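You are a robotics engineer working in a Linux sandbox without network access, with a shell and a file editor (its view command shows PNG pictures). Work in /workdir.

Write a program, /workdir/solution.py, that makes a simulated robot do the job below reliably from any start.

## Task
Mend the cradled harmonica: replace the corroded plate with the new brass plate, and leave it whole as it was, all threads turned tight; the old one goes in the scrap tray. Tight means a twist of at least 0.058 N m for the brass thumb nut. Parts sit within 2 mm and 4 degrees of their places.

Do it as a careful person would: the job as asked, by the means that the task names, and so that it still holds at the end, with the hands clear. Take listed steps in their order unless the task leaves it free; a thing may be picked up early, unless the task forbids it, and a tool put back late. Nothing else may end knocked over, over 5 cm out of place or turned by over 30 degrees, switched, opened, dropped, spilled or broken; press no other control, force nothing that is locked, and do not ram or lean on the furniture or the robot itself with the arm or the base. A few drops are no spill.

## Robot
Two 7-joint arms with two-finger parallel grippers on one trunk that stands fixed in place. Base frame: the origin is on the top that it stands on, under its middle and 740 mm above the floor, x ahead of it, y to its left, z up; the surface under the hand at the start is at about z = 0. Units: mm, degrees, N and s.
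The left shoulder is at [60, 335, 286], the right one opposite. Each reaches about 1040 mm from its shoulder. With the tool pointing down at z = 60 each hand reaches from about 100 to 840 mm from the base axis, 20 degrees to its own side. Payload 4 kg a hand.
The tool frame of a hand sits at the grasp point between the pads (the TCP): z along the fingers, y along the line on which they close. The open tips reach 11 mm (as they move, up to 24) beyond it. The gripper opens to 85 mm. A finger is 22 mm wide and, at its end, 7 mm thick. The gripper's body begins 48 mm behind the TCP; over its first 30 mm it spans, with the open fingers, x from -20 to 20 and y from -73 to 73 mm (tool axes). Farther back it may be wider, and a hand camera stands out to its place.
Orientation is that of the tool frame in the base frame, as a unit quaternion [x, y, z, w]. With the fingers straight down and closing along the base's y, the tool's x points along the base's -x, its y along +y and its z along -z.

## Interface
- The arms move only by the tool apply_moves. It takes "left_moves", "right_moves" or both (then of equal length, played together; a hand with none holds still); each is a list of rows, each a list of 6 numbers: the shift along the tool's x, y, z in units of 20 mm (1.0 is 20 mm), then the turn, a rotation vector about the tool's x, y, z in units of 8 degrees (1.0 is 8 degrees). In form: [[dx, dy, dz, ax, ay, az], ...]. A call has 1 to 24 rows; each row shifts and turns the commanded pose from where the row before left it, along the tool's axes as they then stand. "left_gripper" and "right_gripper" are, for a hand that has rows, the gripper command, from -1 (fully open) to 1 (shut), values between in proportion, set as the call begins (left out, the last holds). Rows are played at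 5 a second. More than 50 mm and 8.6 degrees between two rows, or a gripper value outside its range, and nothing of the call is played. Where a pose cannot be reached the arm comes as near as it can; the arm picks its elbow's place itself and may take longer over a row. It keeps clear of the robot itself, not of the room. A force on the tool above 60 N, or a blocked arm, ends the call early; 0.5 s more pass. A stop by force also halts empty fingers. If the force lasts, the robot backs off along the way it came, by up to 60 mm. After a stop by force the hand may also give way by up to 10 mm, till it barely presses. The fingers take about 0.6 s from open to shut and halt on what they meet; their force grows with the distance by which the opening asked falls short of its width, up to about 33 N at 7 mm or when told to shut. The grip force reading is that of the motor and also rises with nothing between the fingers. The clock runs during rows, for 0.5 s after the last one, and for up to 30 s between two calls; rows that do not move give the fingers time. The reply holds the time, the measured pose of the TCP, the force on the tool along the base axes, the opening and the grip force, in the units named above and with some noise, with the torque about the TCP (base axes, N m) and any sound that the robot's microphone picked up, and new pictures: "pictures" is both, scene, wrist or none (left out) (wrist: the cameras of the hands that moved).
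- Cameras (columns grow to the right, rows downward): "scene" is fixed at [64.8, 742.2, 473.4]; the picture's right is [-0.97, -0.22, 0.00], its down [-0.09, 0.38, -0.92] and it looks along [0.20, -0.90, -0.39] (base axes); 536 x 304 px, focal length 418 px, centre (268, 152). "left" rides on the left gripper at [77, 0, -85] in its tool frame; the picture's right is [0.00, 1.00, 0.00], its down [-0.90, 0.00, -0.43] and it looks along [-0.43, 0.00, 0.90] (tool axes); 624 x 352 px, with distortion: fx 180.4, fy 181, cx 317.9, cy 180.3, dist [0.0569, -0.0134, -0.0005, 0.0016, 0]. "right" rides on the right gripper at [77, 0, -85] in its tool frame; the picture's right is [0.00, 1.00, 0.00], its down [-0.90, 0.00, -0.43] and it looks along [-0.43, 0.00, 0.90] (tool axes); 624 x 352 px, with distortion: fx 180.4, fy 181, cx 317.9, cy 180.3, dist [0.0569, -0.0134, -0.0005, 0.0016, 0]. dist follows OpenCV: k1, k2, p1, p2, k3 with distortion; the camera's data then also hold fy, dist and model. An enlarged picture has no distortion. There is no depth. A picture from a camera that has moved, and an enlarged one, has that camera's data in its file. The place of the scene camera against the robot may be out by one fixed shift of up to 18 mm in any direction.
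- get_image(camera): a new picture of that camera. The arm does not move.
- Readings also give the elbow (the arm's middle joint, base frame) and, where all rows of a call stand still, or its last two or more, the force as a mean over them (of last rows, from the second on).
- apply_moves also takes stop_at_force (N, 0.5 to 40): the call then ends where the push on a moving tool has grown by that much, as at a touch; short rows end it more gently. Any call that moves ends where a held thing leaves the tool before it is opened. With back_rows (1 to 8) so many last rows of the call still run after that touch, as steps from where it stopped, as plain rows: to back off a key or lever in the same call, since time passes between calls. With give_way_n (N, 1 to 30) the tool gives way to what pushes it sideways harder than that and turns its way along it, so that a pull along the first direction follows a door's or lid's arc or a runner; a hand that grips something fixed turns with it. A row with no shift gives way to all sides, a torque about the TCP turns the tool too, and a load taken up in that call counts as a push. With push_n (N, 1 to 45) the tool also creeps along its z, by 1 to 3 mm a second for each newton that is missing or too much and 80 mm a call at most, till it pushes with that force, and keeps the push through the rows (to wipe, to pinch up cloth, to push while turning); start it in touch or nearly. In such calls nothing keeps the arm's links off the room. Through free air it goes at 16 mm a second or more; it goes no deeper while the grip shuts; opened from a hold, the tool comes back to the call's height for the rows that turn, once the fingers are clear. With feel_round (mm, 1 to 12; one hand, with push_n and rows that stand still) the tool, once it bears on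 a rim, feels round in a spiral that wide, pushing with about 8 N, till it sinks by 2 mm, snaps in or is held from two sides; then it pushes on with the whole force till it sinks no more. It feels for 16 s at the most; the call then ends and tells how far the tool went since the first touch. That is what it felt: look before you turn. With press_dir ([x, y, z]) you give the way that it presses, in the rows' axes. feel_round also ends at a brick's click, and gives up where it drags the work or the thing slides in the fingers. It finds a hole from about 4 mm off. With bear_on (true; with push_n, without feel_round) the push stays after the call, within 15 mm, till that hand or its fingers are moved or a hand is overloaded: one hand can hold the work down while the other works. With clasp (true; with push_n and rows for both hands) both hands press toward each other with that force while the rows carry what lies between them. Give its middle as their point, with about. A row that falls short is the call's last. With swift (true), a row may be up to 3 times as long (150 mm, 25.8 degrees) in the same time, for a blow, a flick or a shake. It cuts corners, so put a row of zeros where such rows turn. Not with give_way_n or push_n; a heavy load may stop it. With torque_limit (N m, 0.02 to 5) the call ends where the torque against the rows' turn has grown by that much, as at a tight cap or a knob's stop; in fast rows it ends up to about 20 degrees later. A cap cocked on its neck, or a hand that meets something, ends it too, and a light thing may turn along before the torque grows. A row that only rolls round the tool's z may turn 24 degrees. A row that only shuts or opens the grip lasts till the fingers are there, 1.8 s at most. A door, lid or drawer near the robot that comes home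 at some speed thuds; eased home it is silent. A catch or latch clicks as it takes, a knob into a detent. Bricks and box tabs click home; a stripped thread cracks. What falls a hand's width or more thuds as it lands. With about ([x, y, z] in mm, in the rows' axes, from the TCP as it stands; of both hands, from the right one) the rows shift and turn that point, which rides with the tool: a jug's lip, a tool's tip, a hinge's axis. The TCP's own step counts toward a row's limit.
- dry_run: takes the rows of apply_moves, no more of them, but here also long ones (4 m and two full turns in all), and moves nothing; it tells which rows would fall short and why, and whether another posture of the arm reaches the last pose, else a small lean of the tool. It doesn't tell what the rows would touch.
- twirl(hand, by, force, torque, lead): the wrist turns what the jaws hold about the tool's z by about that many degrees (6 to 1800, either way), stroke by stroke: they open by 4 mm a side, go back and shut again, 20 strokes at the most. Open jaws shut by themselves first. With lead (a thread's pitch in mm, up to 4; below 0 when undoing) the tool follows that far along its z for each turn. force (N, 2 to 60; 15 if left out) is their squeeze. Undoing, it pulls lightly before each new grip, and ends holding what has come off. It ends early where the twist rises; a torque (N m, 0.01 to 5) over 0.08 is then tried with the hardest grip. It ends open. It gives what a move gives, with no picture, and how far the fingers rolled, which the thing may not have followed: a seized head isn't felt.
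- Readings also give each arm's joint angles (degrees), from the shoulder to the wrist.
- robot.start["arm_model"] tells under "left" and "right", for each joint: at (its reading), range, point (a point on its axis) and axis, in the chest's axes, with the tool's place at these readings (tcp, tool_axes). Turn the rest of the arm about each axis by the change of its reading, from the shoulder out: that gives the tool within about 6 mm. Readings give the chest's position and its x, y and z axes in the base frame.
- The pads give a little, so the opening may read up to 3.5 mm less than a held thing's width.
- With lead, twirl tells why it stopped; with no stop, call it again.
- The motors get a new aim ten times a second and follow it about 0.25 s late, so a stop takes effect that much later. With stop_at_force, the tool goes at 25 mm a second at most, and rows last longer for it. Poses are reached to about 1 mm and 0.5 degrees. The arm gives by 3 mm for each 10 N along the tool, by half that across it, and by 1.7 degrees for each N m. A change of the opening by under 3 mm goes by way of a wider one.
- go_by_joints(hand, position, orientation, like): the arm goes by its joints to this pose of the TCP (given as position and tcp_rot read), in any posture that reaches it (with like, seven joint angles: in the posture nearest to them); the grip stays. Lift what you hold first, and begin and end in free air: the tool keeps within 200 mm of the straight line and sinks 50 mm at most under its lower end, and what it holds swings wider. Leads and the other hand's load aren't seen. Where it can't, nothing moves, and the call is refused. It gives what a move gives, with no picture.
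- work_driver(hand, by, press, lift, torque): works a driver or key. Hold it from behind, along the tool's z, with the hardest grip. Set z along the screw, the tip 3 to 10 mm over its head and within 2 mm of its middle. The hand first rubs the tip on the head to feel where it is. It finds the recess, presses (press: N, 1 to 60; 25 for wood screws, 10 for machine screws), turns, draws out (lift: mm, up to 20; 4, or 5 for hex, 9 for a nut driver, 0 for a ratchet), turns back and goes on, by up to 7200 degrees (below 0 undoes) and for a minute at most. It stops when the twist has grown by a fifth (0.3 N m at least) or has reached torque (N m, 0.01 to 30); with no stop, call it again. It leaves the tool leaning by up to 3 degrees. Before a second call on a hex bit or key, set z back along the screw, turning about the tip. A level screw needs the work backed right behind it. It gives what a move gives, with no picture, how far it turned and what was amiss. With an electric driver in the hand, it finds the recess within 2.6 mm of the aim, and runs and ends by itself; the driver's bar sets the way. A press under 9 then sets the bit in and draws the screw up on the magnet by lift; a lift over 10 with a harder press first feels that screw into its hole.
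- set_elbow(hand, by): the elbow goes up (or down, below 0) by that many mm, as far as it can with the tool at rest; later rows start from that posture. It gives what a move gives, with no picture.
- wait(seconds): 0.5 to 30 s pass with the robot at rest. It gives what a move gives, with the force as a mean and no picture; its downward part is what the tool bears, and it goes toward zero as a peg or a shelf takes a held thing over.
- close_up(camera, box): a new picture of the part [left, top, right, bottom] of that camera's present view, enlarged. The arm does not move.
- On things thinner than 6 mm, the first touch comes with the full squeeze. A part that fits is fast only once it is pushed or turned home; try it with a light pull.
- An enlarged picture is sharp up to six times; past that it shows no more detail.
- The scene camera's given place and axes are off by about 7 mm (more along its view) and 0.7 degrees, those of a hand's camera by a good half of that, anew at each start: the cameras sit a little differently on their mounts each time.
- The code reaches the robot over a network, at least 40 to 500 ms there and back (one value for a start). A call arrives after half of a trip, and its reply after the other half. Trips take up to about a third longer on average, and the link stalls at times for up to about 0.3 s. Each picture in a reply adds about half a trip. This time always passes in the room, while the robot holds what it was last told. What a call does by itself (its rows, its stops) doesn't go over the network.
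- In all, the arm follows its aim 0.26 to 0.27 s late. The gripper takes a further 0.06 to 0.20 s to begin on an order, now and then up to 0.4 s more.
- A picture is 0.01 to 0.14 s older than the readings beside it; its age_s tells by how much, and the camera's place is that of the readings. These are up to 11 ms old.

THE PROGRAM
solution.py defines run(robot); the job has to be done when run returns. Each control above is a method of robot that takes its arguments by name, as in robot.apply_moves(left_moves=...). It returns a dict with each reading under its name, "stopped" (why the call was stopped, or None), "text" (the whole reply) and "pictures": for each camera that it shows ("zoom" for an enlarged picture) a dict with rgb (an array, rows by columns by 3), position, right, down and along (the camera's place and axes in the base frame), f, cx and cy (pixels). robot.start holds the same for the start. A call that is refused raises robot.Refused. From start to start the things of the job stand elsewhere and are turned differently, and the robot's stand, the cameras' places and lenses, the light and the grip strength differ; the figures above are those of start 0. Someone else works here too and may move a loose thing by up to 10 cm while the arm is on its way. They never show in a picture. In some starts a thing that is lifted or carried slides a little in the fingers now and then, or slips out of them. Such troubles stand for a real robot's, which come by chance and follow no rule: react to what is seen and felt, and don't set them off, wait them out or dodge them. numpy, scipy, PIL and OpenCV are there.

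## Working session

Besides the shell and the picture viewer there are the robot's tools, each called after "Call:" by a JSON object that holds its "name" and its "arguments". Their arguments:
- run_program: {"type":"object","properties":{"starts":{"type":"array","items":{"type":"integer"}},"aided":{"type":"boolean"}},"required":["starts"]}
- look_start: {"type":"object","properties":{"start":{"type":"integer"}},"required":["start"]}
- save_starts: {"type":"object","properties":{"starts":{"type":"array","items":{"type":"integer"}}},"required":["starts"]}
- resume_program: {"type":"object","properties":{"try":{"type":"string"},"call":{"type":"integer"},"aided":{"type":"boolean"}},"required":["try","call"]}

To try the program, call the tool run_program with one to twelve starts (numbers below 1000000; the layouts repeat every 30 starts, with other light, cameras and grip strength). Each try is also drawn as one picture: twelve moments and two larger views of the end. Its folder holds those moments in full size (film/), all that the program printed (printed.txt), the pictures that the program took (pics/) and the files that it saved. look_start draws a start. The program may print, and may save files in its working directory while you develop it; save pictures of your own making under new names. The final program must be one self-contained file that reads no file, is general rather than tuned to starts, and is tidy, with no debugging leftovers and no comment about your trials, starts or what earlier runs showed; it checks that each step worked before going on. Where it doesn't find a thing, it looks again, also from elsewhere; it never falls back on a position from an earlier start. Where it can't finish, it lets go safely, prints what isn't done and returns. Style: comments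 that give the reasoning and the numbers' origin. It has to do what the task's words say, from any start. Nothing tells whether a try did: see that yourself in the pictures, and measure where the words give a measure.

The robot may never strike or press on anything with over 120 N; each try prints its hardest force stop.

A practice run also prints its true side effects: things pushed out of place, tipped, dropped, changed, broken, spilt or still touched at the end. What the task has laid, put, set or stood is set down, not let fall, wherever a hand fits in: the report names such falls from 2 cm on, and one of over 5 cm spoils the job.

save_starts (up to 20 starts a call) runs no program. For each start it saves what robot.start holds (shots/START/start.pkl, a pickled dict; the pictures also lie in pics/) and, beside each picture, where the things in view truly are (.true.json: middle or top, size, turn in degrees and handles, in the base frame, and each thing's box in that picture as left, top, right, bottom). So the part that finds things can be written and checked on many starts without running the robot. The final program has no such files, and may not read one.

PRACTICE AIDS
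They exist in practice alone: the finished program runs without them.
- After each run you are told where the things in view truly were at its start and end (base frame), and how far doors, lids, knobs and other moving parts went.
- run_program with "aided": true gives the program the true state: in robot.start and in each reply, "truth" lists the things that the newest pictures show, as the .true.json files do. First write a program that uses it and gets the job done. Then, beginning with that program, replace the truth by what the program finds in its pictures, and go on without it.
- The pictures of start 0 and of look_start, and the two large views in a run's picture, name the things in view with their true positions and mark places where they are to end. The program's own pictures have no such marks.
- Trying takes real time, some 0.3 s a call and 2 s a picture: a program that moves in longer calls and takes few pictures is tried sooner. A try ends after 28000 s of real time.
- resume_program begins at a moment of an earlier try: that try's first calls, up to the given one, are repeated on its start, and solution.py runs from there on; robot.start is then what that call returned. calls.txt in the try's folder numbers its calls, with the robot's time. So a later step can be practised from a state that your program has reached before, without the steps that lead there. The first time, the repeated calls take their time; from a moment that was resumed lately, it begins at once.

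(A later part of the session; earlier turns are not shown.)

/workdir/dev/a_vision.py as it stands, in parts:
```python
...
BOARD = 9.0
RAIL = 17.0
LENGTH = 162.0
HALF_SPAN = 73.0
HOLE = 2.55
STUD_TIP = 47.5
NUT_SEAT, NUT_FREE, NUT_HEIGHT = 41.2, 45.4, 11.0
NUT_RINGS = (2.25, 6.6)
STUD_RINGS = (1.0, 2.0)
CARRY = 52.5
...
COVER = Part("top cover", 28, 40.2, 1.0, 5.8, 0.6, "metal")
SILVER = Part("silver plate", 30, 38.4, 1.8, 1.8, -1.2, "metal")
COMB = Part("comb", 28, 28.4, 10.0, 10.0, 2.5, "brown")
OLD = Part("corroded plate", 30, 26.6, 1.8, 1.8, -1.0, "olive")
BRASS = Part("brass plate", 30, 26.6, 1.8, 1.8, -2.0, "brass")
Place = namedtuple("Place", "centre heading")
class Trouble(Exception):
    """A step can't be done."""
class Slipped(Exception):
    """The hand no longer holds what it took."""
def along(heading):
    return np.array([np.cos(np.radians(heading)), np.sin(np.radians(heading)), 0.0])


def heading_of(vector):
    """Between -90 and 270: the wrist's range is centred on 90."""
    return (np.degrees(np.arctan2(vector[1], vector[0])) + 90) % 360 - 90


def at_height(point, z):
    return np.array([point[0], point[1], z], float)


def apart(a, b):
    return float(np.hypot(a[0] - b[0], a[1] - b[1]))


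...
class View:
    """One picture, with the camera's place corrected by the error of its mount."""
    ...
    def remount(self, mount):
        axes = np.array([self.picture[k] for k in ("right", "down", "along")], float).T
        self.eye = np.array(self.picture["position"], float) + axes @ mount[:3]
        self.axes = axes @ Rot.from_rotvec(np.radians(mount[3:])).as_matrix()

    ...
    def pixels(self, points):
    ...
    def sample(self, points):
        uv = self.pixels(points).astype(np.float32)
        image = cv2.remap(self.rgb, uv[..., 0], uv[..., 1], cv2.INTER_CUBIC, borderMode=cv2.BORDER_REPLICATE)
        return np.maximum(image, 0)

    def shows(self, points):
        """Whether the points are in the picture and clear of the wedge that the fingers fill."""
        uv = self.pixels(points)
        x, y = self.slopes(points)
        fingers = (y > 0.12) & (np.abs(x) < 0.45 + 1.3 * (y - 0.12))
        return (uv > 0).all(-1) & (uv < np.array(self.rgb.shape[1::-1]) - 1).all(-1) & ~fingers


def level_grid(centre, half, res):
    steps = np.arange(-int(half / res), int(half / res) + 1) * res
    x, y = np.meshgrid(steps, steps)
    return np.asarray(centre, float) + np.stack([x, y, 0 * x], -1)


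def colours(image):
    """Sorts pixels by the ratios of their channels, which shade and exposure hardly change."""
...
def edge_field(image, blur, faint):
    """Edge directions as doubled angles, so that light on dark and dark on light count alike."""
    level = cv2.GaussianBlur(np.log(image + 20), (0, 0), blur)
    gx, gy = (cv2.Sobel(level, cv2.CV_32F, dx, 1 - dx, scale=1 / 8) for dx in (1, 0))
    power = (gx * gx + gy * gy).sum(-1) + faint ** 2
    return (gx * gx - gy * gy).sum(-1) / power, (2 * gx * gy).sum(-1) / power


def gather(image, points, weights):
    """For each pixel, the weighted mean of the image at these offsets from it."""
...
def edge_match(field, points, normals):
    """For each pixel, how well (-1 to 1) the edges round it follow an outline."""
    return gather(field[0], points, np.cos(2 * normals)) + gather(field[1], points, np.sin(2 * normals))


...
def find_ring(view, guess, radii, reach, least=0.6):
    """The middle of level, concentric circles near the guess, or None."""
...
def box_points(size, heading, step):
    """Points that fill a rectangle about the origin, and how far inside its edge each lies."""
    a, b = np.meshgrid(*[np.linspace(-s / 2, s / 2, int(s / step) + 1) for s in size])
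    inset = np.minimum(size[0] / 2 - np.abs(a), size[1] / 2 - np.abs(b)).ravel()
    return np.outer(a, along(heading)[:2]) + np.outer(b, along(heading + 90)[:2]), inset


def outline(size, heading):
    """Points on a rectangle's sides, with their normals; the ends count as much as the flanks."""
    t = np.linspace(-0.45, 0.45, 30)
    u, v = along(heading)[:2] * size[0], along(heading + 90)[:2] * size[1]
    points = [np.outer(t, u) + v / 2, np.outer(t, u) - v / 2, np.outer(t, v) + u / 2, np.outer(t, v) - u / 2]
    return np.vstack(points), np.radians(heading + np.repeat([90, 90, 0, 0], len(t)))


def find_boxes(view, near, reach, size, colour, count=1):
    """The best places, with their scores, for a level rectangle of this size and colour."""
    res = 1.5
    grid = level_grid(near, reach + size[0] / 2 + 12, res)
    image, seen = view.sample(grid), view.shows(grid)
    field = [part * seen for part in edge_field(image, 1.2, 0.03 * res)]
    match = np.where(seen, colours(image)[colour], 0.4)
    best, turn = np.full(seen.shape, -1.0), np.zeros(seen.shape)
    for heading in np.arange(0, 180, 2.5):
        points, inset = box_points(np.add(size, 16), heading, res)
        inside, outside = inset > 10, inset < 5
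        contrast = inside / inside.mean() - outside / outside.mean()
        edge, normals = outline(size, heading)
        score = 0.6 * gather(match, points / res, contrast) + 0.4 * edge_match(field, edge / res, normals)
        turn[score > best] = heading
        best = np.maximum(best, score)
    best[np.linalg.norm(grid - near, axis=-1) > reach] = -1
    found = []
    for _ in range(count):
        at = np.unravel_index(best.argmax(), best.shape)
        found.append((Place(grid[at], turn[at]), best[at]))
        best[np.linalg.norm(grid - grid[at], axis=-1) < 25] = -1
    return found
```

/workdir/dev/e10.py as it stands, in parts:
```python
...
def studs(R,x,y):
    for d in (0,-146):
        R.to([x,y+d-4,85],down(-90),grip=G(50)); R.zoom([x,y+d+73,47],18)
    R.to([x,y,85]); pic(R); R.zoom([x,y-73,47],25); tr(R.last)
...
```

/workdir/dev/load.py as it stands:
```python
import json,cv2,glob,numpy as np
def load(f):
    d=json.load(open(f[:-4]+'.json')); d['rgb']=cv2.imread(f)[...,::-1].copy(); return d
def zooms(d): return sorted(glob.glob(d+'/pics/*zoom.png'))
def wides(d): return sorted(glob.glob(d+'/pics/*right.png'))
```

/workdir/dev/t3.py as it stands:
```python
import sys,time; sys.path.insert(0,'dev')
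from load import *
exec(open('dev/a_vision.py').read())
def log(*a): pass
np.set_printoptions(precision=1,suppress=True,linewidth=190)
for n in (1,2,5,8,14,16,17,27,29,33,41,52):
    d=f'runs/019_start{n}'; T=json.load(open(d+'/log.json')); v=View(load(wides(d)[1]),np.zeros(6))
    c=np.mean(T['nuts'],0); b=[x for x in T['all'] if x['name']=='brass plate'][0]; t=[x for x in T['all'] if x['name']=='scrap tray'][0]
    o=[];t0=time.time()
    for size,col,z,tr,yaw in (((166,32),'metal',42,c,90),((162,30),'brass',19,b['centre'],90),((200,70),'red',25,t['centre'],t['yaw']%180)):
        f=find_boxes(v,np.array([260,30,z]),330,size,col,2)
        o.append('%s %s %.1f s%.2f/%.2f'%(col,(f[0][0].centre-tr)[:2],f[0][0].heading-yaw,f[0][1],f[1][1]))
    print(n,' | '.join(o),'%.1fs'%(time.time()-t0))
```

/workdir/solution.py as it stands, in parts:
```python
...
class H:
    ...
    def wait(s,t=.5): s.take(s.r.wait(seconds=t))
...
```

```bash
cd /workdir && python3 - <<'E'
s=open('dev/a_vision.py').read()
i=s.index('def find_boxes')
s=s[:i]+'''def score_boxes(view, near, reach, size, colour, headings, res):
    """For each point of a grid, the best heading of the rectangle there and its score (up to 1)."""
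    grid = level_grid(near, reach + size[0] / 2 + 12, res)
    image, seen = view.sample(grid), view.shows(grid)
    field = [part * seen for part in edge_field(image, 1.2, 0.03 * res)]
    match = np.where(seen, colours(image)[colour], 0.4)
    best, turn = np.full(seen.shape, -1.0), np.zeros(seen.shape)
    for heading in headings:
        points, inset = box_points(np.add(size, 16), heading, res)
        inside, outside = inset > 10, inset < 5
        contrast = inside / inside.mean() - outside / outside.mean()
        edge, normals = outline(size, heading)
        score = 0.6 * gather(match, points / res, contrast) + 0.4 * edge_match(field, edge / res, normals)
        turn[score > best] = heading
        best = np.maximum(best, score)
    best[np.linalg.norm(grid - near, axis=-1) > reach] = -1
    return grid, turn, best


def find_boxes(view, near, reach, size, colour, count=1):
    """The likeliest places of a level rectangle of this size and colour, as (score, place)."""
    grid, turn, best = score_boxes(view, near, reach, size, colour, np.arange(0, 180, 5), 3.0)
    found = []
    for _ in range(count):
        at = np.unravel_index(best.argmax(), best.shape)
        fine, fine_turn, score = score_boxes(view, grid[at], 9, size, colour, turn[at] + np.arange(-4, 5), 1.2)
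        peak = np.unravel_index(score.argmax(), score.shape)
        found.append((score[peak], Place(fine[peak], fine_turn[peak] % 180)))
        best[np.linalg.norm(grid - grid[at], axis=-1) < 25] = -1
    log("boxes", colour, [("%.2f" % s, p.centre, p.heading) for s, p in found])  #dbg
    return sorted(found, key=lambda item: -item[0])
'''
open('dev/a_vision.py','w').write(s)
E
cat > dev/b_hand.py <<'E'


# ---------------------------------------------------------------- moving

SHOULDER = np.array([60.0, -335.0, 286.0])
WRIST = 309.5
CAMERA = np.array([77.0, 0.0, -85.0])
STILL = [[0.0] * 6]


def facing(heading, lean=0.0):
    """The tool pointing down; a lean swings the fingers toward the heading."""
    return Rot.from_euler("ZY", [heading + 180, 180 + lean], degrees=True)


def tip_reach(width):
    """How far the fingertips stand beyond the TCP at this opening."""
    return float(np.interp(width, [14, 30, 40, 60, 85], [24.4, 23.4, 22.4, 18.6, 10.9]))


def in_reach(point, turn):
    """The elbow's range keeps the wrist 243 to 735 mm from the shoulder."""
    return 248 < np.linalg.norm(point - turn.apply([0, 0, WRIST]) - SHOULDER) < 726


class Hand:
    """The right hand. Rows are relative to the commanded pose, so that pose is tracked as the aim."""

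    def __init__(self, robot):
        self.robot = robot
        self.z_error = 0.0
        self.mount = np.zeros(6)
        self.held_width = None
        self.lens = robot.start["pictures"]["right"]
        self.read(robot.start)
        self.aim, self.aim_turn = self.p, self.turn

    def read(self, reply):
        self.reply = reply
        self.p = np.array(reply["right_position"], float) - [0, 0, self.z_error]
        self.turn = Rot.from_quat(reply["right_tcp_rot"])
        self.heading = heading_of(self.turn.apply([1, 0, 0]))
        self.width = reply["right_grip_width"]
        self.force = np.array(reply.get("right_mean force", reply["right_ft_force"]), float)

    def play(self, rows, width=None, **how):
        """Plays rows; returns why they were cut short, or None."""
        if width is not None:
            how["right_gripper"] = float(np.clip(1 - 2 * width / 85, -1, 1))
        for first in range(0, len(rows), 24):
            self.read(self.robot.apply_moves(right_moves=np.array(rows[first:first + 24], float).tolist(), **how))
            stop = self.reply["stopped"] or ("out of reach" if "out of reach" in self.reply["text"] else None)
            trace(self, rows, width, how)  #dbg
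            # After a stop, and in calls that push, the robot aims anew from where the tool is.
            if stop or "push_n" in how:
                self.aim, self.aim_turn = self.p, self.turn
            if self.held_width and (self.width < self.held_width - 3 or "left the tool" in (stop or "")):
                self.held_width = None
                raise Slipped()
            if stop:
                return stop
        return None

    def move(self, point, turn=None, step=25.0, width=None, still=0):
        """A straight move through free air."""
        point, turn = np.array(point, float), self.aim_turn if turn is None else turn
        shift, swing = point - self.aim, (self.aim_turn.inv() * turn).as_rotvec()
        n = int(np.ceil(max(np.linalg.norm(shift) / step, np.degrees(np.linalg.norm(swing)) / 8, 1)))
        rows = [np.r_[(self.aim_turn * Rot.from_rotvec(swing * i / n)).inv().apply(shift) / (20 * n),
                      np.degrees(swing) / (8 * n)] for i in range(n)]
        self.aim, self.aim_turn = point, turn
        stop = self.play(rows + STILL * still, width)
        if stop:
            raise Trouble(f"a move was stopped: {stop}")
        # Each reading is the aim plus scatter, so a share of it keeps the tracked aim from drifting.
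        self.aim = point + 0.3 * (self.p - point)
        self.aim_turn = turn * Rot.from_rotvec(0.3 * (turn.inv() * self.turn).as_rotvec())

    def settle(self, point, turn, across=0.5, high=0.7, askew=0.4):
        """Every move lands with about 0.5 mm of scatter, so it is repeated till it lands close enough."""
        for attempt in range(40):
            slack = 1 + max(0, attempt - 15) * 0.05
            if (apart(self.p, point) < across * slack and abs(self.p[2] - point[2]) < high * slack
                    and np.degrees((turn.inv() * self.turn).magnitude()) < askew * slack):
                log("settled after", attempt, self.p - point)  #dbg
                return
            self.move(point, turn, step=4)
        raise Trouble("the hand doesn't come to rest where it should")

    def roll(self, angle, width=None, **how):
        """Turns about the tool's z, clockwise from above; with a width, the fingers go there first."""
        n = int(np.ceil(abs(angle) / 24))
        self.aim_turn = self.aim_turn * Rot.from_euler("z", angle, degrees=True)
        return self.play(STILL * (width is not None) + [[0, 0, 0, 0, 0, angle / (8 * n)]] * n, width, **how)

    def travel(self, point, heading, width=None, lean=0.0):
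        """Up, across and down, so that nothing is swept off the board."""
        z = max(self.p[2], point[2])
        if z > self.p[2] + 3:
            self.move(at_height(self.p, z), step=15)
        if abs(self.heading - heading) > 100:
            self.roll(self.heading - heading)
        self.move(at_height(point, z), facing(heading, lean), width=width, still=1)
        if z > point[2] + 1:
            self.move(point, step=15, still=1)

    def creep(self, force, farthest):
        """Sinks till the tool bears on something; unlike rows, this has next to no sideways scatter."""
        while self.p[2] > farthest:
            before = self.p[2]
            rows = int(np.clip((before - farthest) / (0.45 * force), 4, 12))
            self.play(STILL * rows, push_n=force)
            if before - self.p[2] < 0.25 and self.force[2] > 0.4 * force:
                return True
        return False

    def draw_up(self, z):
        """Creeps upward like that; a pull of 3 N at the most moves nothing that is caught."""
        while self.p[2] < z:
            before = self.p[2]
            self.play(STILL * int(np.clip((z - before) / 1.1, 3, 12)), push_n=3, press_dir=[0, 0, -1])
            if self.p[2] < before + 0.3:
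                return False
        return True

    def grip(self, width):
        self.held_width = None
        self.play(STILL * 2, width)

    def twist(self, samples):
        """The mean torque against a clockwise turn."""
        readings = []
        for _ in range(samples):
            self.read(self.robot.wait(seconds=0.5))
            readings.append(self.reply["right_torque"][2])
        return float(np.mean(readings))

    def look(self):
        return View(self.robot.get_image(camera="right")["pictures"]["right"], self.mount)

    def look_at(self, point, half=0.0):
        """A close-up of the place, at least so many mm to each side; 104 px of the view is six times."""
        axes = self.turn.apply([[0, 1, 0], [-0.903, 0, -0.43], [-0.43, 0, 0.903]])
        wide = View({**self.lens, "position": self.p + self.turn.apply(CAMERA),
                     "right": axes[0], "down": axes[1], "along": axes[2]}, self.mount)
        corners = wide.pixels(point + np.array([[-1, -1, 0], [-1, 1, 0], [1, -1, 0], [1, 1, 0]]) * half)
        middle = wide.pixels(point)
        low, high = np.minimum(corners.min(0), middle - [52, 36]), np.maximum(corners.max(0), middle + [52, 36])
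        box = [int(v) for v in (*np.clip(low, 0, [600, 330]), *np.clip(high, 20, [624, 352]))]
        return View(self.robot.close_up(camera="right", box=box)["pictures"]["zoom"], self.mount)
E
cat > dev/c_job.py <<'E'


# ---------------------------------------------------------------- the job

HOVER = 90.0
NUT_TIPS = 48.2
SWING = 157.5
TRAY = (200.0, 70.0)


class Job:
    def __init__(self, robot):
        self.robot = robot
        self.hand = Hand(robot)
        self.studs = None
        self.places = {}
        self.spots = {}
        self.tray = None

    @property
    def middle(self):
        return self.studs.mean(0)

    @property
    def heading(self):
        return heading_of(self.studs[0] - self.studs[1])

    def clear_left_arm(self):
        start = self.robot.start
        here, to_tool = np.array(start["left_position"]), Rot.from_quat(start["left_tcp_rot"]).inv()
        up = np.array([0, 0, max(340 - here[2], 1)])
        across = at_height([290, 570] - here[:2], 0)
        rows = []
        for shift in (up, across):
            n = int(np.linalg.norm(shift) / 40) + 1
            rows += [[*map(float, to_tool.apply(shift) / (20 * n)), 0.0, 0.0, 0.0]] * n
        self.robot.apply_moves(left_moves=rows)

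    def survey(self):
        hand = self.hand
        hand.travel([*hand.p[:2], max(hand.p[2], 310)], hand.heading)
        hand.travel([290, 30, 260], 180)
        view = hand.look()
        area = np.array([260.0, 30.0, 0.0])
        (_, harmonica), = find_boxes(view, at_height(area, 42), 330, (166, 32), "metal")
        (_, self.places[BRASS]), = find_boxes(view, at_height(area, RAIL + BRASS.top), 330, (LENGTH, BRASS.width), "brass")
        (_, self.tray), = find_boxes(view, at_height(area, 25), 330, TRAY, "red")
        hand.travel(at_height(harmonica.centre + [73, 0, 0], 150), 180)
        (_, harmonica), = find_boxes(hand.look(), at_height(harmonica.centre, 44), 25, (166, 32), "metal")
        self.studs = at_height(harmonica.centre, STUD_TIP) + np.outer([1, -1], along(harmonica.heading)) * HALF_SPAN

    def calibrate(self):
        hand = self.hand
        guess = at_height(self.studs[int(self.middle[1] > 70)], NUT_SEAT + NUT_HEIGHT)
        poses = [(180, (73, 0, 100)), (180, (73, 0, 40)), (180, (-10, 0, 45)), (90, (80, 55, 40)),
                 (90, (80, -55, 40)), (90, (-60, 0, 40)), (10, (30, 0, 40)), (90, (73, 0, 40))]
        sightings = []

        def misfit(x):
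            errors = [x[:6] / [4, 4, 5, 0.4, 0.4, 0.4]]
            for view, pixel in sightings:
                view.remount(x[:6])
                miss = view.pixels(at_height(x[6:], guess[2])) - pixel
                errors.append(miss / view.lens * np.linalg.norm(view.eye - guess) / 0.1)
            return np.concatenate(errors)

        for heading, offset in poses:
            hand.travel(guess - facing(heading).apply(offset), heading)
            view = hand.look_at(guess, 25)
            hole = find_ring(view, guess, NUT_RINGS, 18)
            if hole is None:
                continue
            sightings.append((view, view.pixels(hole)))
            fit = least_squares(misfit, np.r_[hand.mount, hole[:2]], loss="soft_l1", f_scale=3)
            hand.mount, guess = fit.x[:6], at_height(fit.x[6:], guess[2])
        log("mount", hand.mount, "nut", guess, "misfit", np.abs(fit.fun[6:]).max() * 0.1)  #dbg
        if len(sightings) < 6:
            raise Trouble("the nut can't be made out well enough to check the camera on it")

    def sight(self, guess, radii, reach, heading, z=HOVER, ahead=HALF_SPAN):
        """Brings the camera over a round feature and measures it."""
        self.hand.travel(at_height(guess - along(heading) * ahead, z), heading)
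        return find_ring(self.hand.look_at(guess), guess, radii, reach)

    def measure_nuts(self):
        for end in (1, 0):
            hole = self.sight(at_height(self.studs[end], NUT_SEAT + NUT_HEIGHT), NUT_RINGS, 16, self.heading)
            if hole is None:
                raise Trouble("a nut isn't to be seen")
            self.studs[end] = at_height(hole, STUD_TIP)
        log("studs", self.studs)  #dbg

    def measure_studs(self, z=HOVER, ahead=HALF_SPAN):
        for end in (1, 0):
            tip = self.sight(self.studs[end], STUD_RINGS, 5, self.heading, z, ahead)
            if tip is None:
                raise Trouble("a stud isn't to be seen")
            self.studs[end] = tip
        log("studs", self.studs, apart(*self.studs))  #dbg

    def plan_spots(self):
        u, v = along(self.heading), along(self.heading - 90)
        m = at_height(self.middle, BOARD)
        self.spots = {COVER: Place(m + 50 * v + 50 * u, self.heading), SILVER: Place(m + 115 * v + 50 * u, self.heading),
                      COMB: Place(m - 95 * v + 100 * u - [0, 0, BOARD], self.heading),
                      0: Place(m + 45 * v - 50 * u, self.heading), 1: Place(m + 45 * v - 80 * u, self.heading)}

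    def touch_board(self):
        hand, spot = self.hand, self.spots[SILVER]
        z = BOARD + tip_reach(30)
        hand.travel(at_height(spot.centre, z + 5), spot.heading, 30)
        if not hand.creep(1.5, z - 3):
            raise Trouble("the board isn't at the height that it should be")
        log("touch", hand.p[2] - z)  #dbg
        hand.z_error = hand.p[2] - z
        hand.read(hand.reply)
        hand.aim = hand.p
        hand.move(at_height(hand.p, HOVER), step=15)

    def set_down(self, spot, hold, width):
        """hold: the TCP's height over whatever hangs lowest."""
        hand = self.hand
        hand.travel(at_height(spot.centre, spot.centre[2] + hold + 5), spot.heading)
        hand.creep(1.5, spot.centre[2] + hold - 12)
        log("set down", hand.p[2] - spot.centre[2] - hold)  #dbg
        hand.grip(width + 9)
        hand.move(at_height(hand.p, HOVER), step=15)

    def unscrew(self, end):
        hand = self.hand
        point = at_height(self.studs[end], NUT_TIPS + tip_reach(14))
        hand.travel(at_height(point, HOVER), 90 - SWING, 22)
        for stroke in range(12):
            hand.settle(point, facing(90 - SWING), 0.7, 0.7, 1.5)
            hand.grip(9)
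            hand.roll(-2 * SWING)
            if stroke >= 6:
                hand.held_width = hand.width
                rest = hand.p[2]
                hand.draw_up(rest + 2.5)
                hand.play(STILL * 5)
                if hand.force[2] > -0.6:
                    break
                hand.move(at_height(hand.p, rest))
                hand.held_width = None
            hand.roll(2 * SWING, 21)
        else:
            raise Trouble("a nut doesn't come off")
        hold = rest - NUT_FREE
        hand.draw_up(CARRY + hold)
        self.set_down(self.spots[end], min(hold, 40), 14)
        self.places[end] = self.spots[end]

    def grasp(self, part, place):
        """Returns the TCP's height over the part's underside."""
        hand, floor = self.hand, place.centre[2]
        tips = floor + part.tips
        flat = floor < RAIL - 2 and part.tips < 0
        point = at_height(place.centre, (floor + 3 if flat else tips) + tip_reach(part.width))
        hand.travel(at_height(point, max(point[2] + 8, 0)), place.heading, part.width + 6)
        hand.settle(point, facing(place.heading), 0.7, 0.35, 0.5)
        if flat:
            hand.creep(1.0, point[2] - 6)
        hand.grip(part.width - 7)
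        hand.play(STILL * 2)
        log("grasp", part.name, hand.width, hand.p[2] - tip_reach(part.width) - floor)  #dbg
        if abs(hand.width - part.width) > 2.5:
            raise Slipped()
        hand.held_width = hand.width
        return hand.p[2] - floor

    def lift_off(self, part):
        self.measure_studs()
        hold = self.grasp(part, Place(at_height(self.middle, part.seat), self.heading))
        self.hand.draw_up(STUD_TIP + 1 + hold)
        self.hand.move(at_height(self.hand.p, CARRY + hold))
        state(self)  #dbg
        self.holes_in_hand(part, hold)  #dbg
        return max(hold, tip_reach(part.width))

    def holes_in_hand(self, part, hold):
        hand = self.hand
        guesses = [hand.p + hand.turn.apply([x, 0, hold - part.face]) for x in (HALF_SPAN, -HALF_SPAN)]
        holes = [find_ring(hand.look_at(guess), guess, [HOLE], 7) for guess in guesses]
        if holes[0] is None or holes[1] is None:
            raise Trouble(f"the holes of the {part.name} aren't to be seen")
        holes = hand.turn.inv().apply(np.array(holes) - hand.p)
        log("in hand", holes.ravel(), "span", apart(*holes))  #dbg
        return holes

    def fetch(self, part):
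        hand, place = self.hand, self.places[part]
        floor = RAIL if part is BRASS else place.centre[2]
        hand.travel(at_height(place.centre, HOVER), place.heading, 50)
        guesses = at_height(place.centre, floor + part.face) + np.outer([1, -1], along(place.heading)) * HALF_SPAN
        holes = [find_ring(hand.look_at(guess), guess, [HOLE], 14) for guess in guesses]
        if holes[0] is None or holes[1] is None:
            raise Trouble(f"the {part.name} isn't to be seen")
        heading = heading_of(holes[0] - holes[1])
        log("lying", apart(*holes))  #dbg
        hold = self.grasp(part, Place(at_height(holes[0] - along(heading) * HALF_SPAN, floor), heading))
        hand.move(hand.p + [0, 0, 4], step=2)
        hand.move(at_height(hand.p, CARRY + hold), step=10)
        state(self)  #dbg
        return hold

    def fit(self, part, hold):
        hand = self.hand
        for attempt in range(5):
            self.measure_studs(CARRY + hold, 94)
            near, far = self.holes_in_hand(part, hold)
            skew = np.degrees(np.arctan2(near[1] - far[1], 2 * HALF_SPAN))
            turn = facing(self.heading + skew)
            inside = near - (near - far) / np.linalg.norm(near - far) * HALF_SPAN
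            point = at_height(self.middle - turn.apply(inside), STUD_TIP + 3 + hold)
            hand.move(at_height(point, hand.p[2]), turn, step=8)
            hand.settle(point, turn, 0.35, 1.0, 0.3)
            hand.creep(1.5, part.seat + hold - 3)
            log("fit", part.name, hand.p[2] - hold - part.seat, (hand.p - point)[:2])  #dbg
            state(self)  #dbg
            if hand.p[2] - hold < part.seat + 1.3:
                hand.grip(part.width + 8)
                hand.move(at_height(hand.p, HOVER), step=15)
                state(self)  #dbg
                return
            hand.draw_up(CARRY + hold)
        raise Trouble(f"the {part.name} doesn't go over the studs")

    def fetch_nut(self, end):
        hand, place = self.hand, self.places[end]
        floor = place.centre[2]
        hole = self.sight(at_height(place.centre, floor + NUT_HEIGHT), NUT_RINGS, 14, place.heading)
        if hole is None:
            raise Trouble("a nut isn't to be seen")
        point = at_height(hole, floor + NUT_TIPS - NUT_FREE + tip_reach(14))
        hand.travel(point + [0, 0, 12], place.heading, 24)
        hand.settle(point, facing(place.heading), 0.5, 0.5, 0.5)
        hand.grip(8)
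        hand.held_width = hand.width
        log("nut in hand", hand.turn.inv().apply(hole - hand.p), hand.width)  #dbg
        hold = hand.p[2] - floor
        hand.move(at_height(hand.p, CARRY + 3 + hold), step=10)
        return hold

    def start_nut(self, end, hold):
        hand = self.hand
        for attempt in range(5):
            self.studs[end] = self.sight(self.studs[end], STUD_RINGS, 5, self.heading, CARRY + 3 + hold)
            guess = hand.p + hand.turn.apply([0, 0, hold - NUT_HEIGHT])
            hole = find_ring(hand.look_at(guess), guess, NUT_RINGS[:1], 6)
            inside = hand.turn.inv().apply(hole - hand.p)
            log("nut seen in hand", inside)  #dbg
            turn = facing(90 + SWING)
            point = at_height(self.studs[end] - turn.apply(inside), STUD_TIP + 2.5 + hold)
            hand.travel(at_height(point, hand.p[2]), 90 + SWING)
            hand.settle(point, turn, 0.3, 1.0, 0.5)
            hand.creep(1.5, NUT_FREE + hold - 3)
            log("nut foot", hand.p[2] - hold, (hand.p - point)[:2])  #dbg
            state(self)  #dbg
            if hand.p[2] - hold < NUT_FREE + 0.8:
                return
            hand.draw_up(CARRY + 3 + hold)
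        raise Trouble("a nut doesn't go onto its stud")

    def screw_down(self, end):
        hand = self.hand
        point = at_height(self.studs[end], NUT_TIPS + tip_reach(14))
        stop = hand.roll(2 * SWING, push_n=2)
        hand.held_width = None
        for stroke in range(10):
            state(self)  #dbg
            if stop:
                break
            hand.roll(hand.heading - 90 - SWING, 21)
            hand.settle(point, facing(90 + SWING), 0.7, 0.7, 1.5)
            hand.grip(9)
            stop = hand.roll(2 * SWING, torque_limit=0.06)
        log("twist", hand.twist(8))  #dbg
        hand.grip(21)
        state(self)  #dbg
        hand.roll(hand.heading - 180)
        hand.settle(point, facing(180), 0.7, 0.7, 1.5)
        hand.grip(9 if end else 0)
        for i in range(14):
            hand.roll(6)
            log("twist", hand.twist(5), hand.heading, hand.width)
            state(self)  #dbg
        hand.grip(24)
        hand.move(at_height(hand.p, HOVER))

    def mend(self):
        self.clear_left_arm()
        self.survey()
        self.calibrate()
        self.measure_nuts()
        self.plan_spots()
        self.touch_board()
        for end in (1, 0):
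            self.unscrew(end)
            state(self)  #dbg
        for part in (COVER, SILVER, COMB):
            self.set_down(self.spots[part], self.lift_off(part), part.width)
            self.places[part] = self.spots[part]
        self.set_down(Place(at_height(self.tray.centre, 13), self.tray.heading), self.lift_off(OLD), OLD.width)
        for part in (BRASS, COMB, SILVER, COVER):
            self.fit(part, self.fetch(part))
        for end in (1, 0):
            self.start_nut(end, self.fetch_nut(end))
            self.screw_down(end)


def run(robot):
    robot = Logged(robot)  #dbg
    Job(robot).mend()
E
cat > dev/z_dbg.py <<'E'


np.set_printoptions(precision=2, suppress=True, linewidth=200)
_LOG = open('log.txt', 'w', buffering=1)
_S = {'truth': {}, 'n': 0, 'pic': 0, 'last': {}}
def log(*a):
    print(*[round(float(x), 3) if isinstance(x, (float, np.floating)) else x for x in a], file=_LOG)
def trace(h, rows, width, how):
    l = h.reply
    ex = [x[:160] for x in l['text'].split('\n') if x and not x.startswith(('left_', 'right_', 'clock', 'chest', 'left joints', 'right joints'))]
    log('  #%d t%.0f n%d' % (_S['n'], l['clock'], len(rows)), {k[:6]: (round(v, 2) if isinstance(v, float) else v) for k, v in how.items()} or '', 'p', h.p.round(1), 'h%.1f' % h.heading, 'F', h.force.round(1), 'T', l['right_torque'], 'w', h.width, 'g', l['right_grasp_force'], ex or '')
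def _short(x):
    w = x['name'].split()
    return '%s %s y%d t%d z%s' % (w[0][:4] + w[-1][:1], [int(v) for v in x['centre']], x['yaw'], x['tilt'], [int(v) for v in x['foot_top_z']])
class Logged:
    def __init__(s, r): s.r = r; s.start = r.start; s.Refused = r.Refused
    def __getattr__(s, k):
        f = getattr(s.r, k)
        def g(**a):
            rep = f(**a); _S['n'] += 1
            if rep.get('truth'): _S['truth'] = rep['truth']
            if k in ('get_image', 'close_up'): log('  #%d %s' % (_S['n'], k), a.get('box', ''))
            return rep
        return g
def state(job):
    now = sorted(_short(x) for x in _S['truth'] if 'centre' in x and any(n in x['name'] for n in ('plate', 'comb', 'cover', 'nut', 'board', 'scrap tray')))
    log('TRUE', ' | '.join(x for x in now if x not in _S['last']))
    _S['last'] = set(now)
E
cat > build.sh <<'E'
#!/bin/bash
cd /workdir
if [ "$1" = final ]; then cat dev/a_vision.py dev/b_hand.py dev/c_job.py | grep -v '#dbg$' > solution.py
else cat dev/a_vision.py dev/b_hand.py dev/c_job.py dev/z_dbg.py $1 > solution.py; fi
python3 -m py_compile solution.py && echo built
E
chmod +x build.sh; ./build.sh; python3 - <<'E'
exec(open('/workdir/dev/a_vision.py').read()); exec(open('/workdir/dev/b_hand.py').read())
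print(facing(180).as_quat(), facing(90).as_matrix().round(2), facing(90,10).as_matrix().round(2))
E
sed -i 's/f\[0\]\[0\].centre/f[0][1].centre/; s/f\[0\]\[0\].heading-yaw,f\[0\]\[1\],f\[1\]\[1\]/f[0][1].heading-yaw,f[0][0],f[1][0]/' dev/t3.py; python3 dev/t3.py
```

```text
built
[-1.22464680e-16 -1.00000000e+00  7.49879891e-33 -6.12323400e-17] [[ 0.  1. -0.]
 [ 1. -0. -0.]
 [-0.  0. -1.]] [[ 0.    1.    0.  ]
 [ 0.98 -0.    0.17]
 [ 0.17  0.   -0.98]]
1 metal [-0.2  2.2] -1.0 s0.88/0.68 | brass [0.  1.8] 0.0 s0.90/0.64 | red [-1.2  1.8] 0.0 s0.95/0.64 8.4s
2 metal [-2.8  0. ] 0.0 s0.80/0.62 | brass [-0.2  5. ] 0.0 s0.94/0.66 | red [ 4. 10.] 0.0 s0.87/0.60 8.2s
5 metal [-2.8 -1.6] -1.0 s0.76/0.65 | brass [-3.2  3.4] 0.0 s0.92/0.56 | red [-6.2  0.8] 1.0 s0.88/0.61 7.8s
8 metal [-1.  -1.6] 0.0 s0.72/0.66 | brass [ 1.  -0.8] 0.0 s0.94/0.58 | red [-9.8 -2.2] 0.0 s0.77/0.42 8.1s
14 metal [ -0.8 -13.8] -1.0 s0.84/0.79 | brass [-1.2 -2.8] 0.0 s0.93/0.77 | red [ 1.8 -4. ] 0.0 s0.79/0.54 8.0s
16 metal [-6.2 -3.4] 0.0 s0.84/0.73 | brass [-4.8  7. ] 0.0 s0.96/0.62 | red [-1.  -0.2] 0.0 s0.86/0.53 7.8s
17 metal [-1.6  0.6] 0.0 s0.73/0.65 | brass [-0.8  0.8] 0.0 s0.94/0.78 | red [-1.8  0. ] 0.0 s0.89/0.57 7.4s
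27 metal [-0.8  4. ] 0.0 s0.85/0.66 | brass [1.2 1.2] 1.0 s0.69/0.58 | red [2.  1.2] 0.0 s0.95/0.66 7.4s
29 metal [-4.6 -6.8] 0.0 s0.77/0.58 | brass [-3.2 -6. ] -1.0 s0.91/0.68 | red [-5.2 -5.8] 0.0 s0.92/0.65 7.3s
33 metal [7. 1.] 0.0 s0.86/0.70 | brass [6.6 6. ] 0.0 s0.91/0.65 | red [1.8 4. ] 0.0 s0.96/0.66 7.1s
41 metal [-5. -2.] 0.0 s0.86/0.68 | brass [-4.2 -3. ] 1.0 s0.78/0.61 | red [-4.8 -4.4] -1.0 s0.95/0.69 7.1s
52 metal [-0.8 -2. ] 0.0 s0.88/0.71 | brass [-1.2  0. ] 0.0 s0.96/0.74 | red [-3.   0.4] -1.0 s0.96/0.68 7.1s
```

```bash
cd /workdir && cat dev/a_vision.py
```

```text
"""Mends the cradled harmonica with the right hand and its camera.

Lengths are in mm and angles in degrees, in the base frame. A heading is the
direction in the table's plane in which the tool's x, and so the camera's side
of the hand, points; for a long part it is the direction of its red dot.
"""
from collections import namedtuple

import cv2
import numpy as np
from scipy.optimize import least_squares
from scipy.spatial.transform import Rotation as Rot

BOARD = 9.0
RAIL = 17.0
LENGTH = 162.0
HALF_SPAN = 73.0
HOLE = 2.55
STUD_TIP = 47.5
NUT_SEAT, NUT_FREE, NUT_HEIGHT = 41.2, 45.4, 11.0
NUT_RINGS = (2.25, 6.6)
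STUD_RINGS = (1.0, 2.0)
CARRY = 52.5

Part = namedtuple("Part", "name width seat face top tips colour")
COVER = Part("top cover", 28, 40.2, 1.0, 5.8, 0.6, "metal")
SILVER = Part("silver plate", 30, 38.4, 1.8, 1.8, -1.2, "metal")
COMB = Part("comb", 28, 28.4, 10.0, 10.0, 2.5, "brown")
OLD = Part("corroded plate", 30, 26.6, 1.8, 1.8, -1.0, "olive")
BRASS = Part("brass plate", 30, 26.6, 1.8, 1.8, -2.0, "brass")

Place = namedtuple("Place", "centre heading")


class Trouble(Exception):
    """A step can't be done."""


class Slipped(Exception):
    """The hand no longer holds what it took."""


def along(heading):
    return np.array([np.cos(np.radians(heading)), np.sin(np.radians(heading)), 0.0])


def heading_of(vector):
    """Between -90 and 270: the wrist's range is centred on 90."""
    return (np.degrees(np.arctan2(vector[1], vector[0])) + 90) % 360 - 90


def at_height(point, z):
    return np.array([point[0], point[1], z], float)


def apart(a, b):
    return float(np.hypot(a[0] - b[0], a[1] - b[1]))


# ---------------------------------------------------------------- seeing

class View:
    """One picture, with the camera's place corrected by the error of its mount."""

    def __init__(self, picture, mount):
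        self.picture = picture
        self.rgb = np.asarray(picture["rgb"], np.float32)
        self.lens = np.array([picture["f"], picture.get("fy", picture["f"])])
        self.centre = np.array([picture["cx"], picture["cy"]])
        self.dist = picture.get("dist", np.zeros(5))
        self.remount(mount)

    def remount(self, mount):
        axes = np.array([self.picture[k] for k in ("right", "down", "along")], float).T
        self.eye = np.array(self.picture["position"], float) + axes @ mount[:3]
        self.axes = axes @ Rot.from_rotvec(np.radians(mount[3:])).as_matrix()

    def slopes(self, points):
        q = (np.asarray(points, float) - self.eye) @ self.axes
        depth = np.maximum(q[..., 2], 1e-3)
        return np.clip(q[..., 0] / depth, -2, 2), np.clip(q[..., 1] / depth, -1.2, 1.2)

    def pixels(self, points):
        x, y = self.slopes(points)
        k1, k2, p1, p2, k3 = self.dist
        r = x * x + y * y
        gain = 1 + r * (k1 + r * (k2 + r * k3))
        u = x * gain + 2 * p1 * x * y + p2 * (r + 2 * x * x)
        v = y * gain + 2 * p2 * x * y + p1 * (r + 2 * y * y)
        return np.stack([u, v], -1) * self.lens + self.centre

    def sample(self, points):
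        uv = self.pixels(points).astype(np.float32)
        image = cv2.remap(self.rgb, uv[..., 0], uv[..., 1], cv2.INTER_CUBIC, borderMode=cv2.BORDER_REPLICATE)
        return np.maximum(image, 0)

    def shows(self, points):
        """Whether the points are in the picture and clear of the wedge that the fingers fill."""
        uv = self.pixels(points)
        x, y = self.slopes(points)
        fingers = (y > 0.12) & (np.abs(x) < 0.45 + 1.3 * (y - 0.12))
        return (uv > 0).all(-1) & (uv < np.array(self.rgb.shape[1::-1]) - 1).all(-1) & ~fingers


def level_grid(centre, half, res):
    steps = np.arange(-int(half / res), int(half / res) + 1) * res
    x, y = np.meshgrid(steps, steps)
    return np.asarray(centre, float) + np.stack([x, y, 0 * x], -1)


def colours(image):
    """Sorts pixels by the ratios of their channels, which shade and exposure hardly change."""
    r, g, b = np.moveaxis(np.log(image + 8), -1, 0)
    green, red = g - r > 0.1, g - r < -0.62
    brass = (b - g < -0.62) & ~red & ~green
    return {"green": green, "red": red, "brass": brass,
            "metal": ~green & (g - r > -0.25) & (b - g > -0.42),
            "brown": ~green & ~brass & (g - r > -0.75),
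            "olive": ~red & (b - g < -0.4) & (g < np.log(130))}


def edge_field(image, blur, faint):
    """Edge directions as doubled angles, so that light on dark and dark on light count alike."""
    level = cv2.GaussianBlur(np.log(image + 20), (0, 0), blur)
    gx, gy = (cv2.Sobel(level, cv2.CV_32F, dx, 1 - dx, scale=1 / 8) for dx in (1, 0))
    power = (gx * gx + gy * gy).sum(-1) + faint ** 2
    return (gx * gx - gy * gy).sum(-1) / power, (2 * gx * gy).sum(-1) / power


def gather(image, points, weights):
    """For each pixel, the weighted mean of the image at these offsets from it."""
    half = np.ceil(np.abs(points).max(0)).astype(int) + 1
    kernel = np.zeros((2 * half[1] + 1, 2 * half[0] + 1), np.float32)
    at = np.round(points + half).astype(int)
    np.add.at(kernel, (at[:, 1], at[:, 0]), weights / len(points))
    return cv2.filter2D(image.astype(np.float32), -1, kernel, borderType=cv2.BORDER_CONSTANT)


def edge_match(field, points, normals):
    """For each pixel, how well (-1 to 1) the edges round it follow an outline."""
    return gather(field[0], points, np.cos(2 * normals)) + gather(field[1], points, np.sin(2 * normals))


TURN = np.arange(72) * np.pi / 36
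SPOKES = np.stack([np.cos(TURN), np.sin(TURN), 0 * TURN], -1)


def fit_ring(view, centre, radius):
    """The middle of the circle through the steepest place on each spoke, outliers weighted down."""
    steps = np.arange(-0.65, 0.66, 0.04)
    rows = np.c_[SPOKES[:, :2], np.ones(len(TURN))]
    for _ in range(2):
        level = np.sqrt(view.sample(centre + SPOKES[:, None] * (radius + steps)[None, :, None]) + 5)
        level = cv2.GaussianBlur(level, (0, 0), 2, sigmaY=0.6)
        slope = np.linalg.norm(cv2.Sobel(level, -1, 1, 0), axis=-1)[:, 5:-5]
        found = steps[5:-5][slope.argmax(1)]
        trust = np.minimum(slope.max(1) / (np.median(slope.max(1)) + 1e-6), 1)
        fit = np.zeros(3)
        for width in (0.4, 0.25, 0.15, 0.1):
            weight = trust / (1 + ((found - rows @ fit) / width) ** 2)
            fit = np.linalg.lstsq(rows * weight[:, None], found * weight, rcond=None)[0]
        centre = centre + [fit[0], fit[1], 0]
    return centre


def find_ring(view, guess, radii, reach, least=0.6):
    """The middle of level, concentric circles near the guess, or None."""
    res = 0.15
    grid = level_grid(guess, reach + max(radii) + 1, res)
    field = edge_field(view.sample(grid), 0.2 / res, 0.12 * res)
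    score = np.mean([edge_match(field, SPOKES[:, :2] * r / res, TURN) for r in radii], 0)
    score[np.linalg.norm(grid - guess, axis=-1) > reach] = -1
    best = np.unravel_index(score.argmax(), score.shape)
    log("ring", radii, "score %.2f" % score[best], "off", (fit_ring(view, grid[best], radii[0]) - guess)[:2])  #dbg
    return fit_ring(view, grid[best], radii[0]) if score[best] > least else None


def box_points(size, heading, step):
    """Points that fill a rectangle about the origin, and how far inside its edge each lies."""
    a, b = np.meshgrid(*[np.linspace(-s / 2, s / 2, int(s / step) + 1) for s in size])
    inset = np.minimum(size[0] / 2 - np.abs(a), size[1] / 2 - np.abs(b)).ravel()
    return np.outer(a, along(heading)[:2]) + np.outer(b, along(heading + 90)[:2]), inset


def outline(size, heading):
    """Points on a rectangle's sides, with their normals; the ends count as much as the flanks."""
    t = np.linspace(-0.45, 0.45, 30)
    u, v = along(heading)[:2] * size[0], along(heading + 90)[:2] * size[1]
    points = [np.outer(t, u) + v / 2, np.outer(t, u) - v / 2, np.outer(t, v) + u / 2, np.outer(t, v) - u / 2]
    return np.vstack(points), np.radians(heading + np.repeat([90, 90, 0, 0], len(t)))


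def score_boxes(view, near, reach, size, colour, headings, res):
    """For each point of a grid, the best heading of the rectangle there and its score (up to 1)."""
    grid = level_grid(near, reach + size[0] / 2 + 12, res)
    image, seen = view.sample(grid), view.shows(grid)
    field = [part * seen for part in edge_field(image, 1.2, 0.03 * res)]
    match = np.where(seen, colours(image)[colour], 0.4)
    best, turn = np.full(seen.shape, -1.0), np.zeros(seen.shape)
    for heading in headings:
        points, inset = box_points(np.add(size, 16), heading, res)
        inside, outside = inset > 10, inset < 5
        contrast = inside / inside.mean() - outside / outside.mean()
        edge, normals = outline(size, heading)
        score = 0.6 * gather(match, points / res, contrast) + 0.4 * edge_match(field, edge / res, normals)
        turn[score > best] = heading
        best = np.maximum(best, score)
    best[np.linalg.norm(grid - near, axis=-1) > reach] = -1
    return grid, turn, best


def find_boxes(view, near, reach, size, colour, count=1):
    """The likeliest places of a level rectangle of this size and colour, as (score, place)."""
    grid, turn, best = score_boxes(view, near, reach, size, colour, np.arange(0, 180, 5), 3.0)
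    found = []
    for _ in range(count):
        at = np.unravel_index(best.argmax(), best.shape)
        fine, fine_turn, score = score_boxes(view, grid[at], 9, size, colour, turn[at] + np.arange(-4, 5), 1.2)
        peak = np.unravel_index(score.argmax(), score.shape)
        found.append((score[peak], Place(fine[peak], fine_turn[peak] % 180)))
        best[np.linalg.norm(grid - grid[at], axis=-1) < 25] = -1
    log("boxes", colour, [("%.2f" % s, p.centre, p.heading) for s, p in found])  #dbg
    return sorted(found, key=lambda item: -item[0])
```

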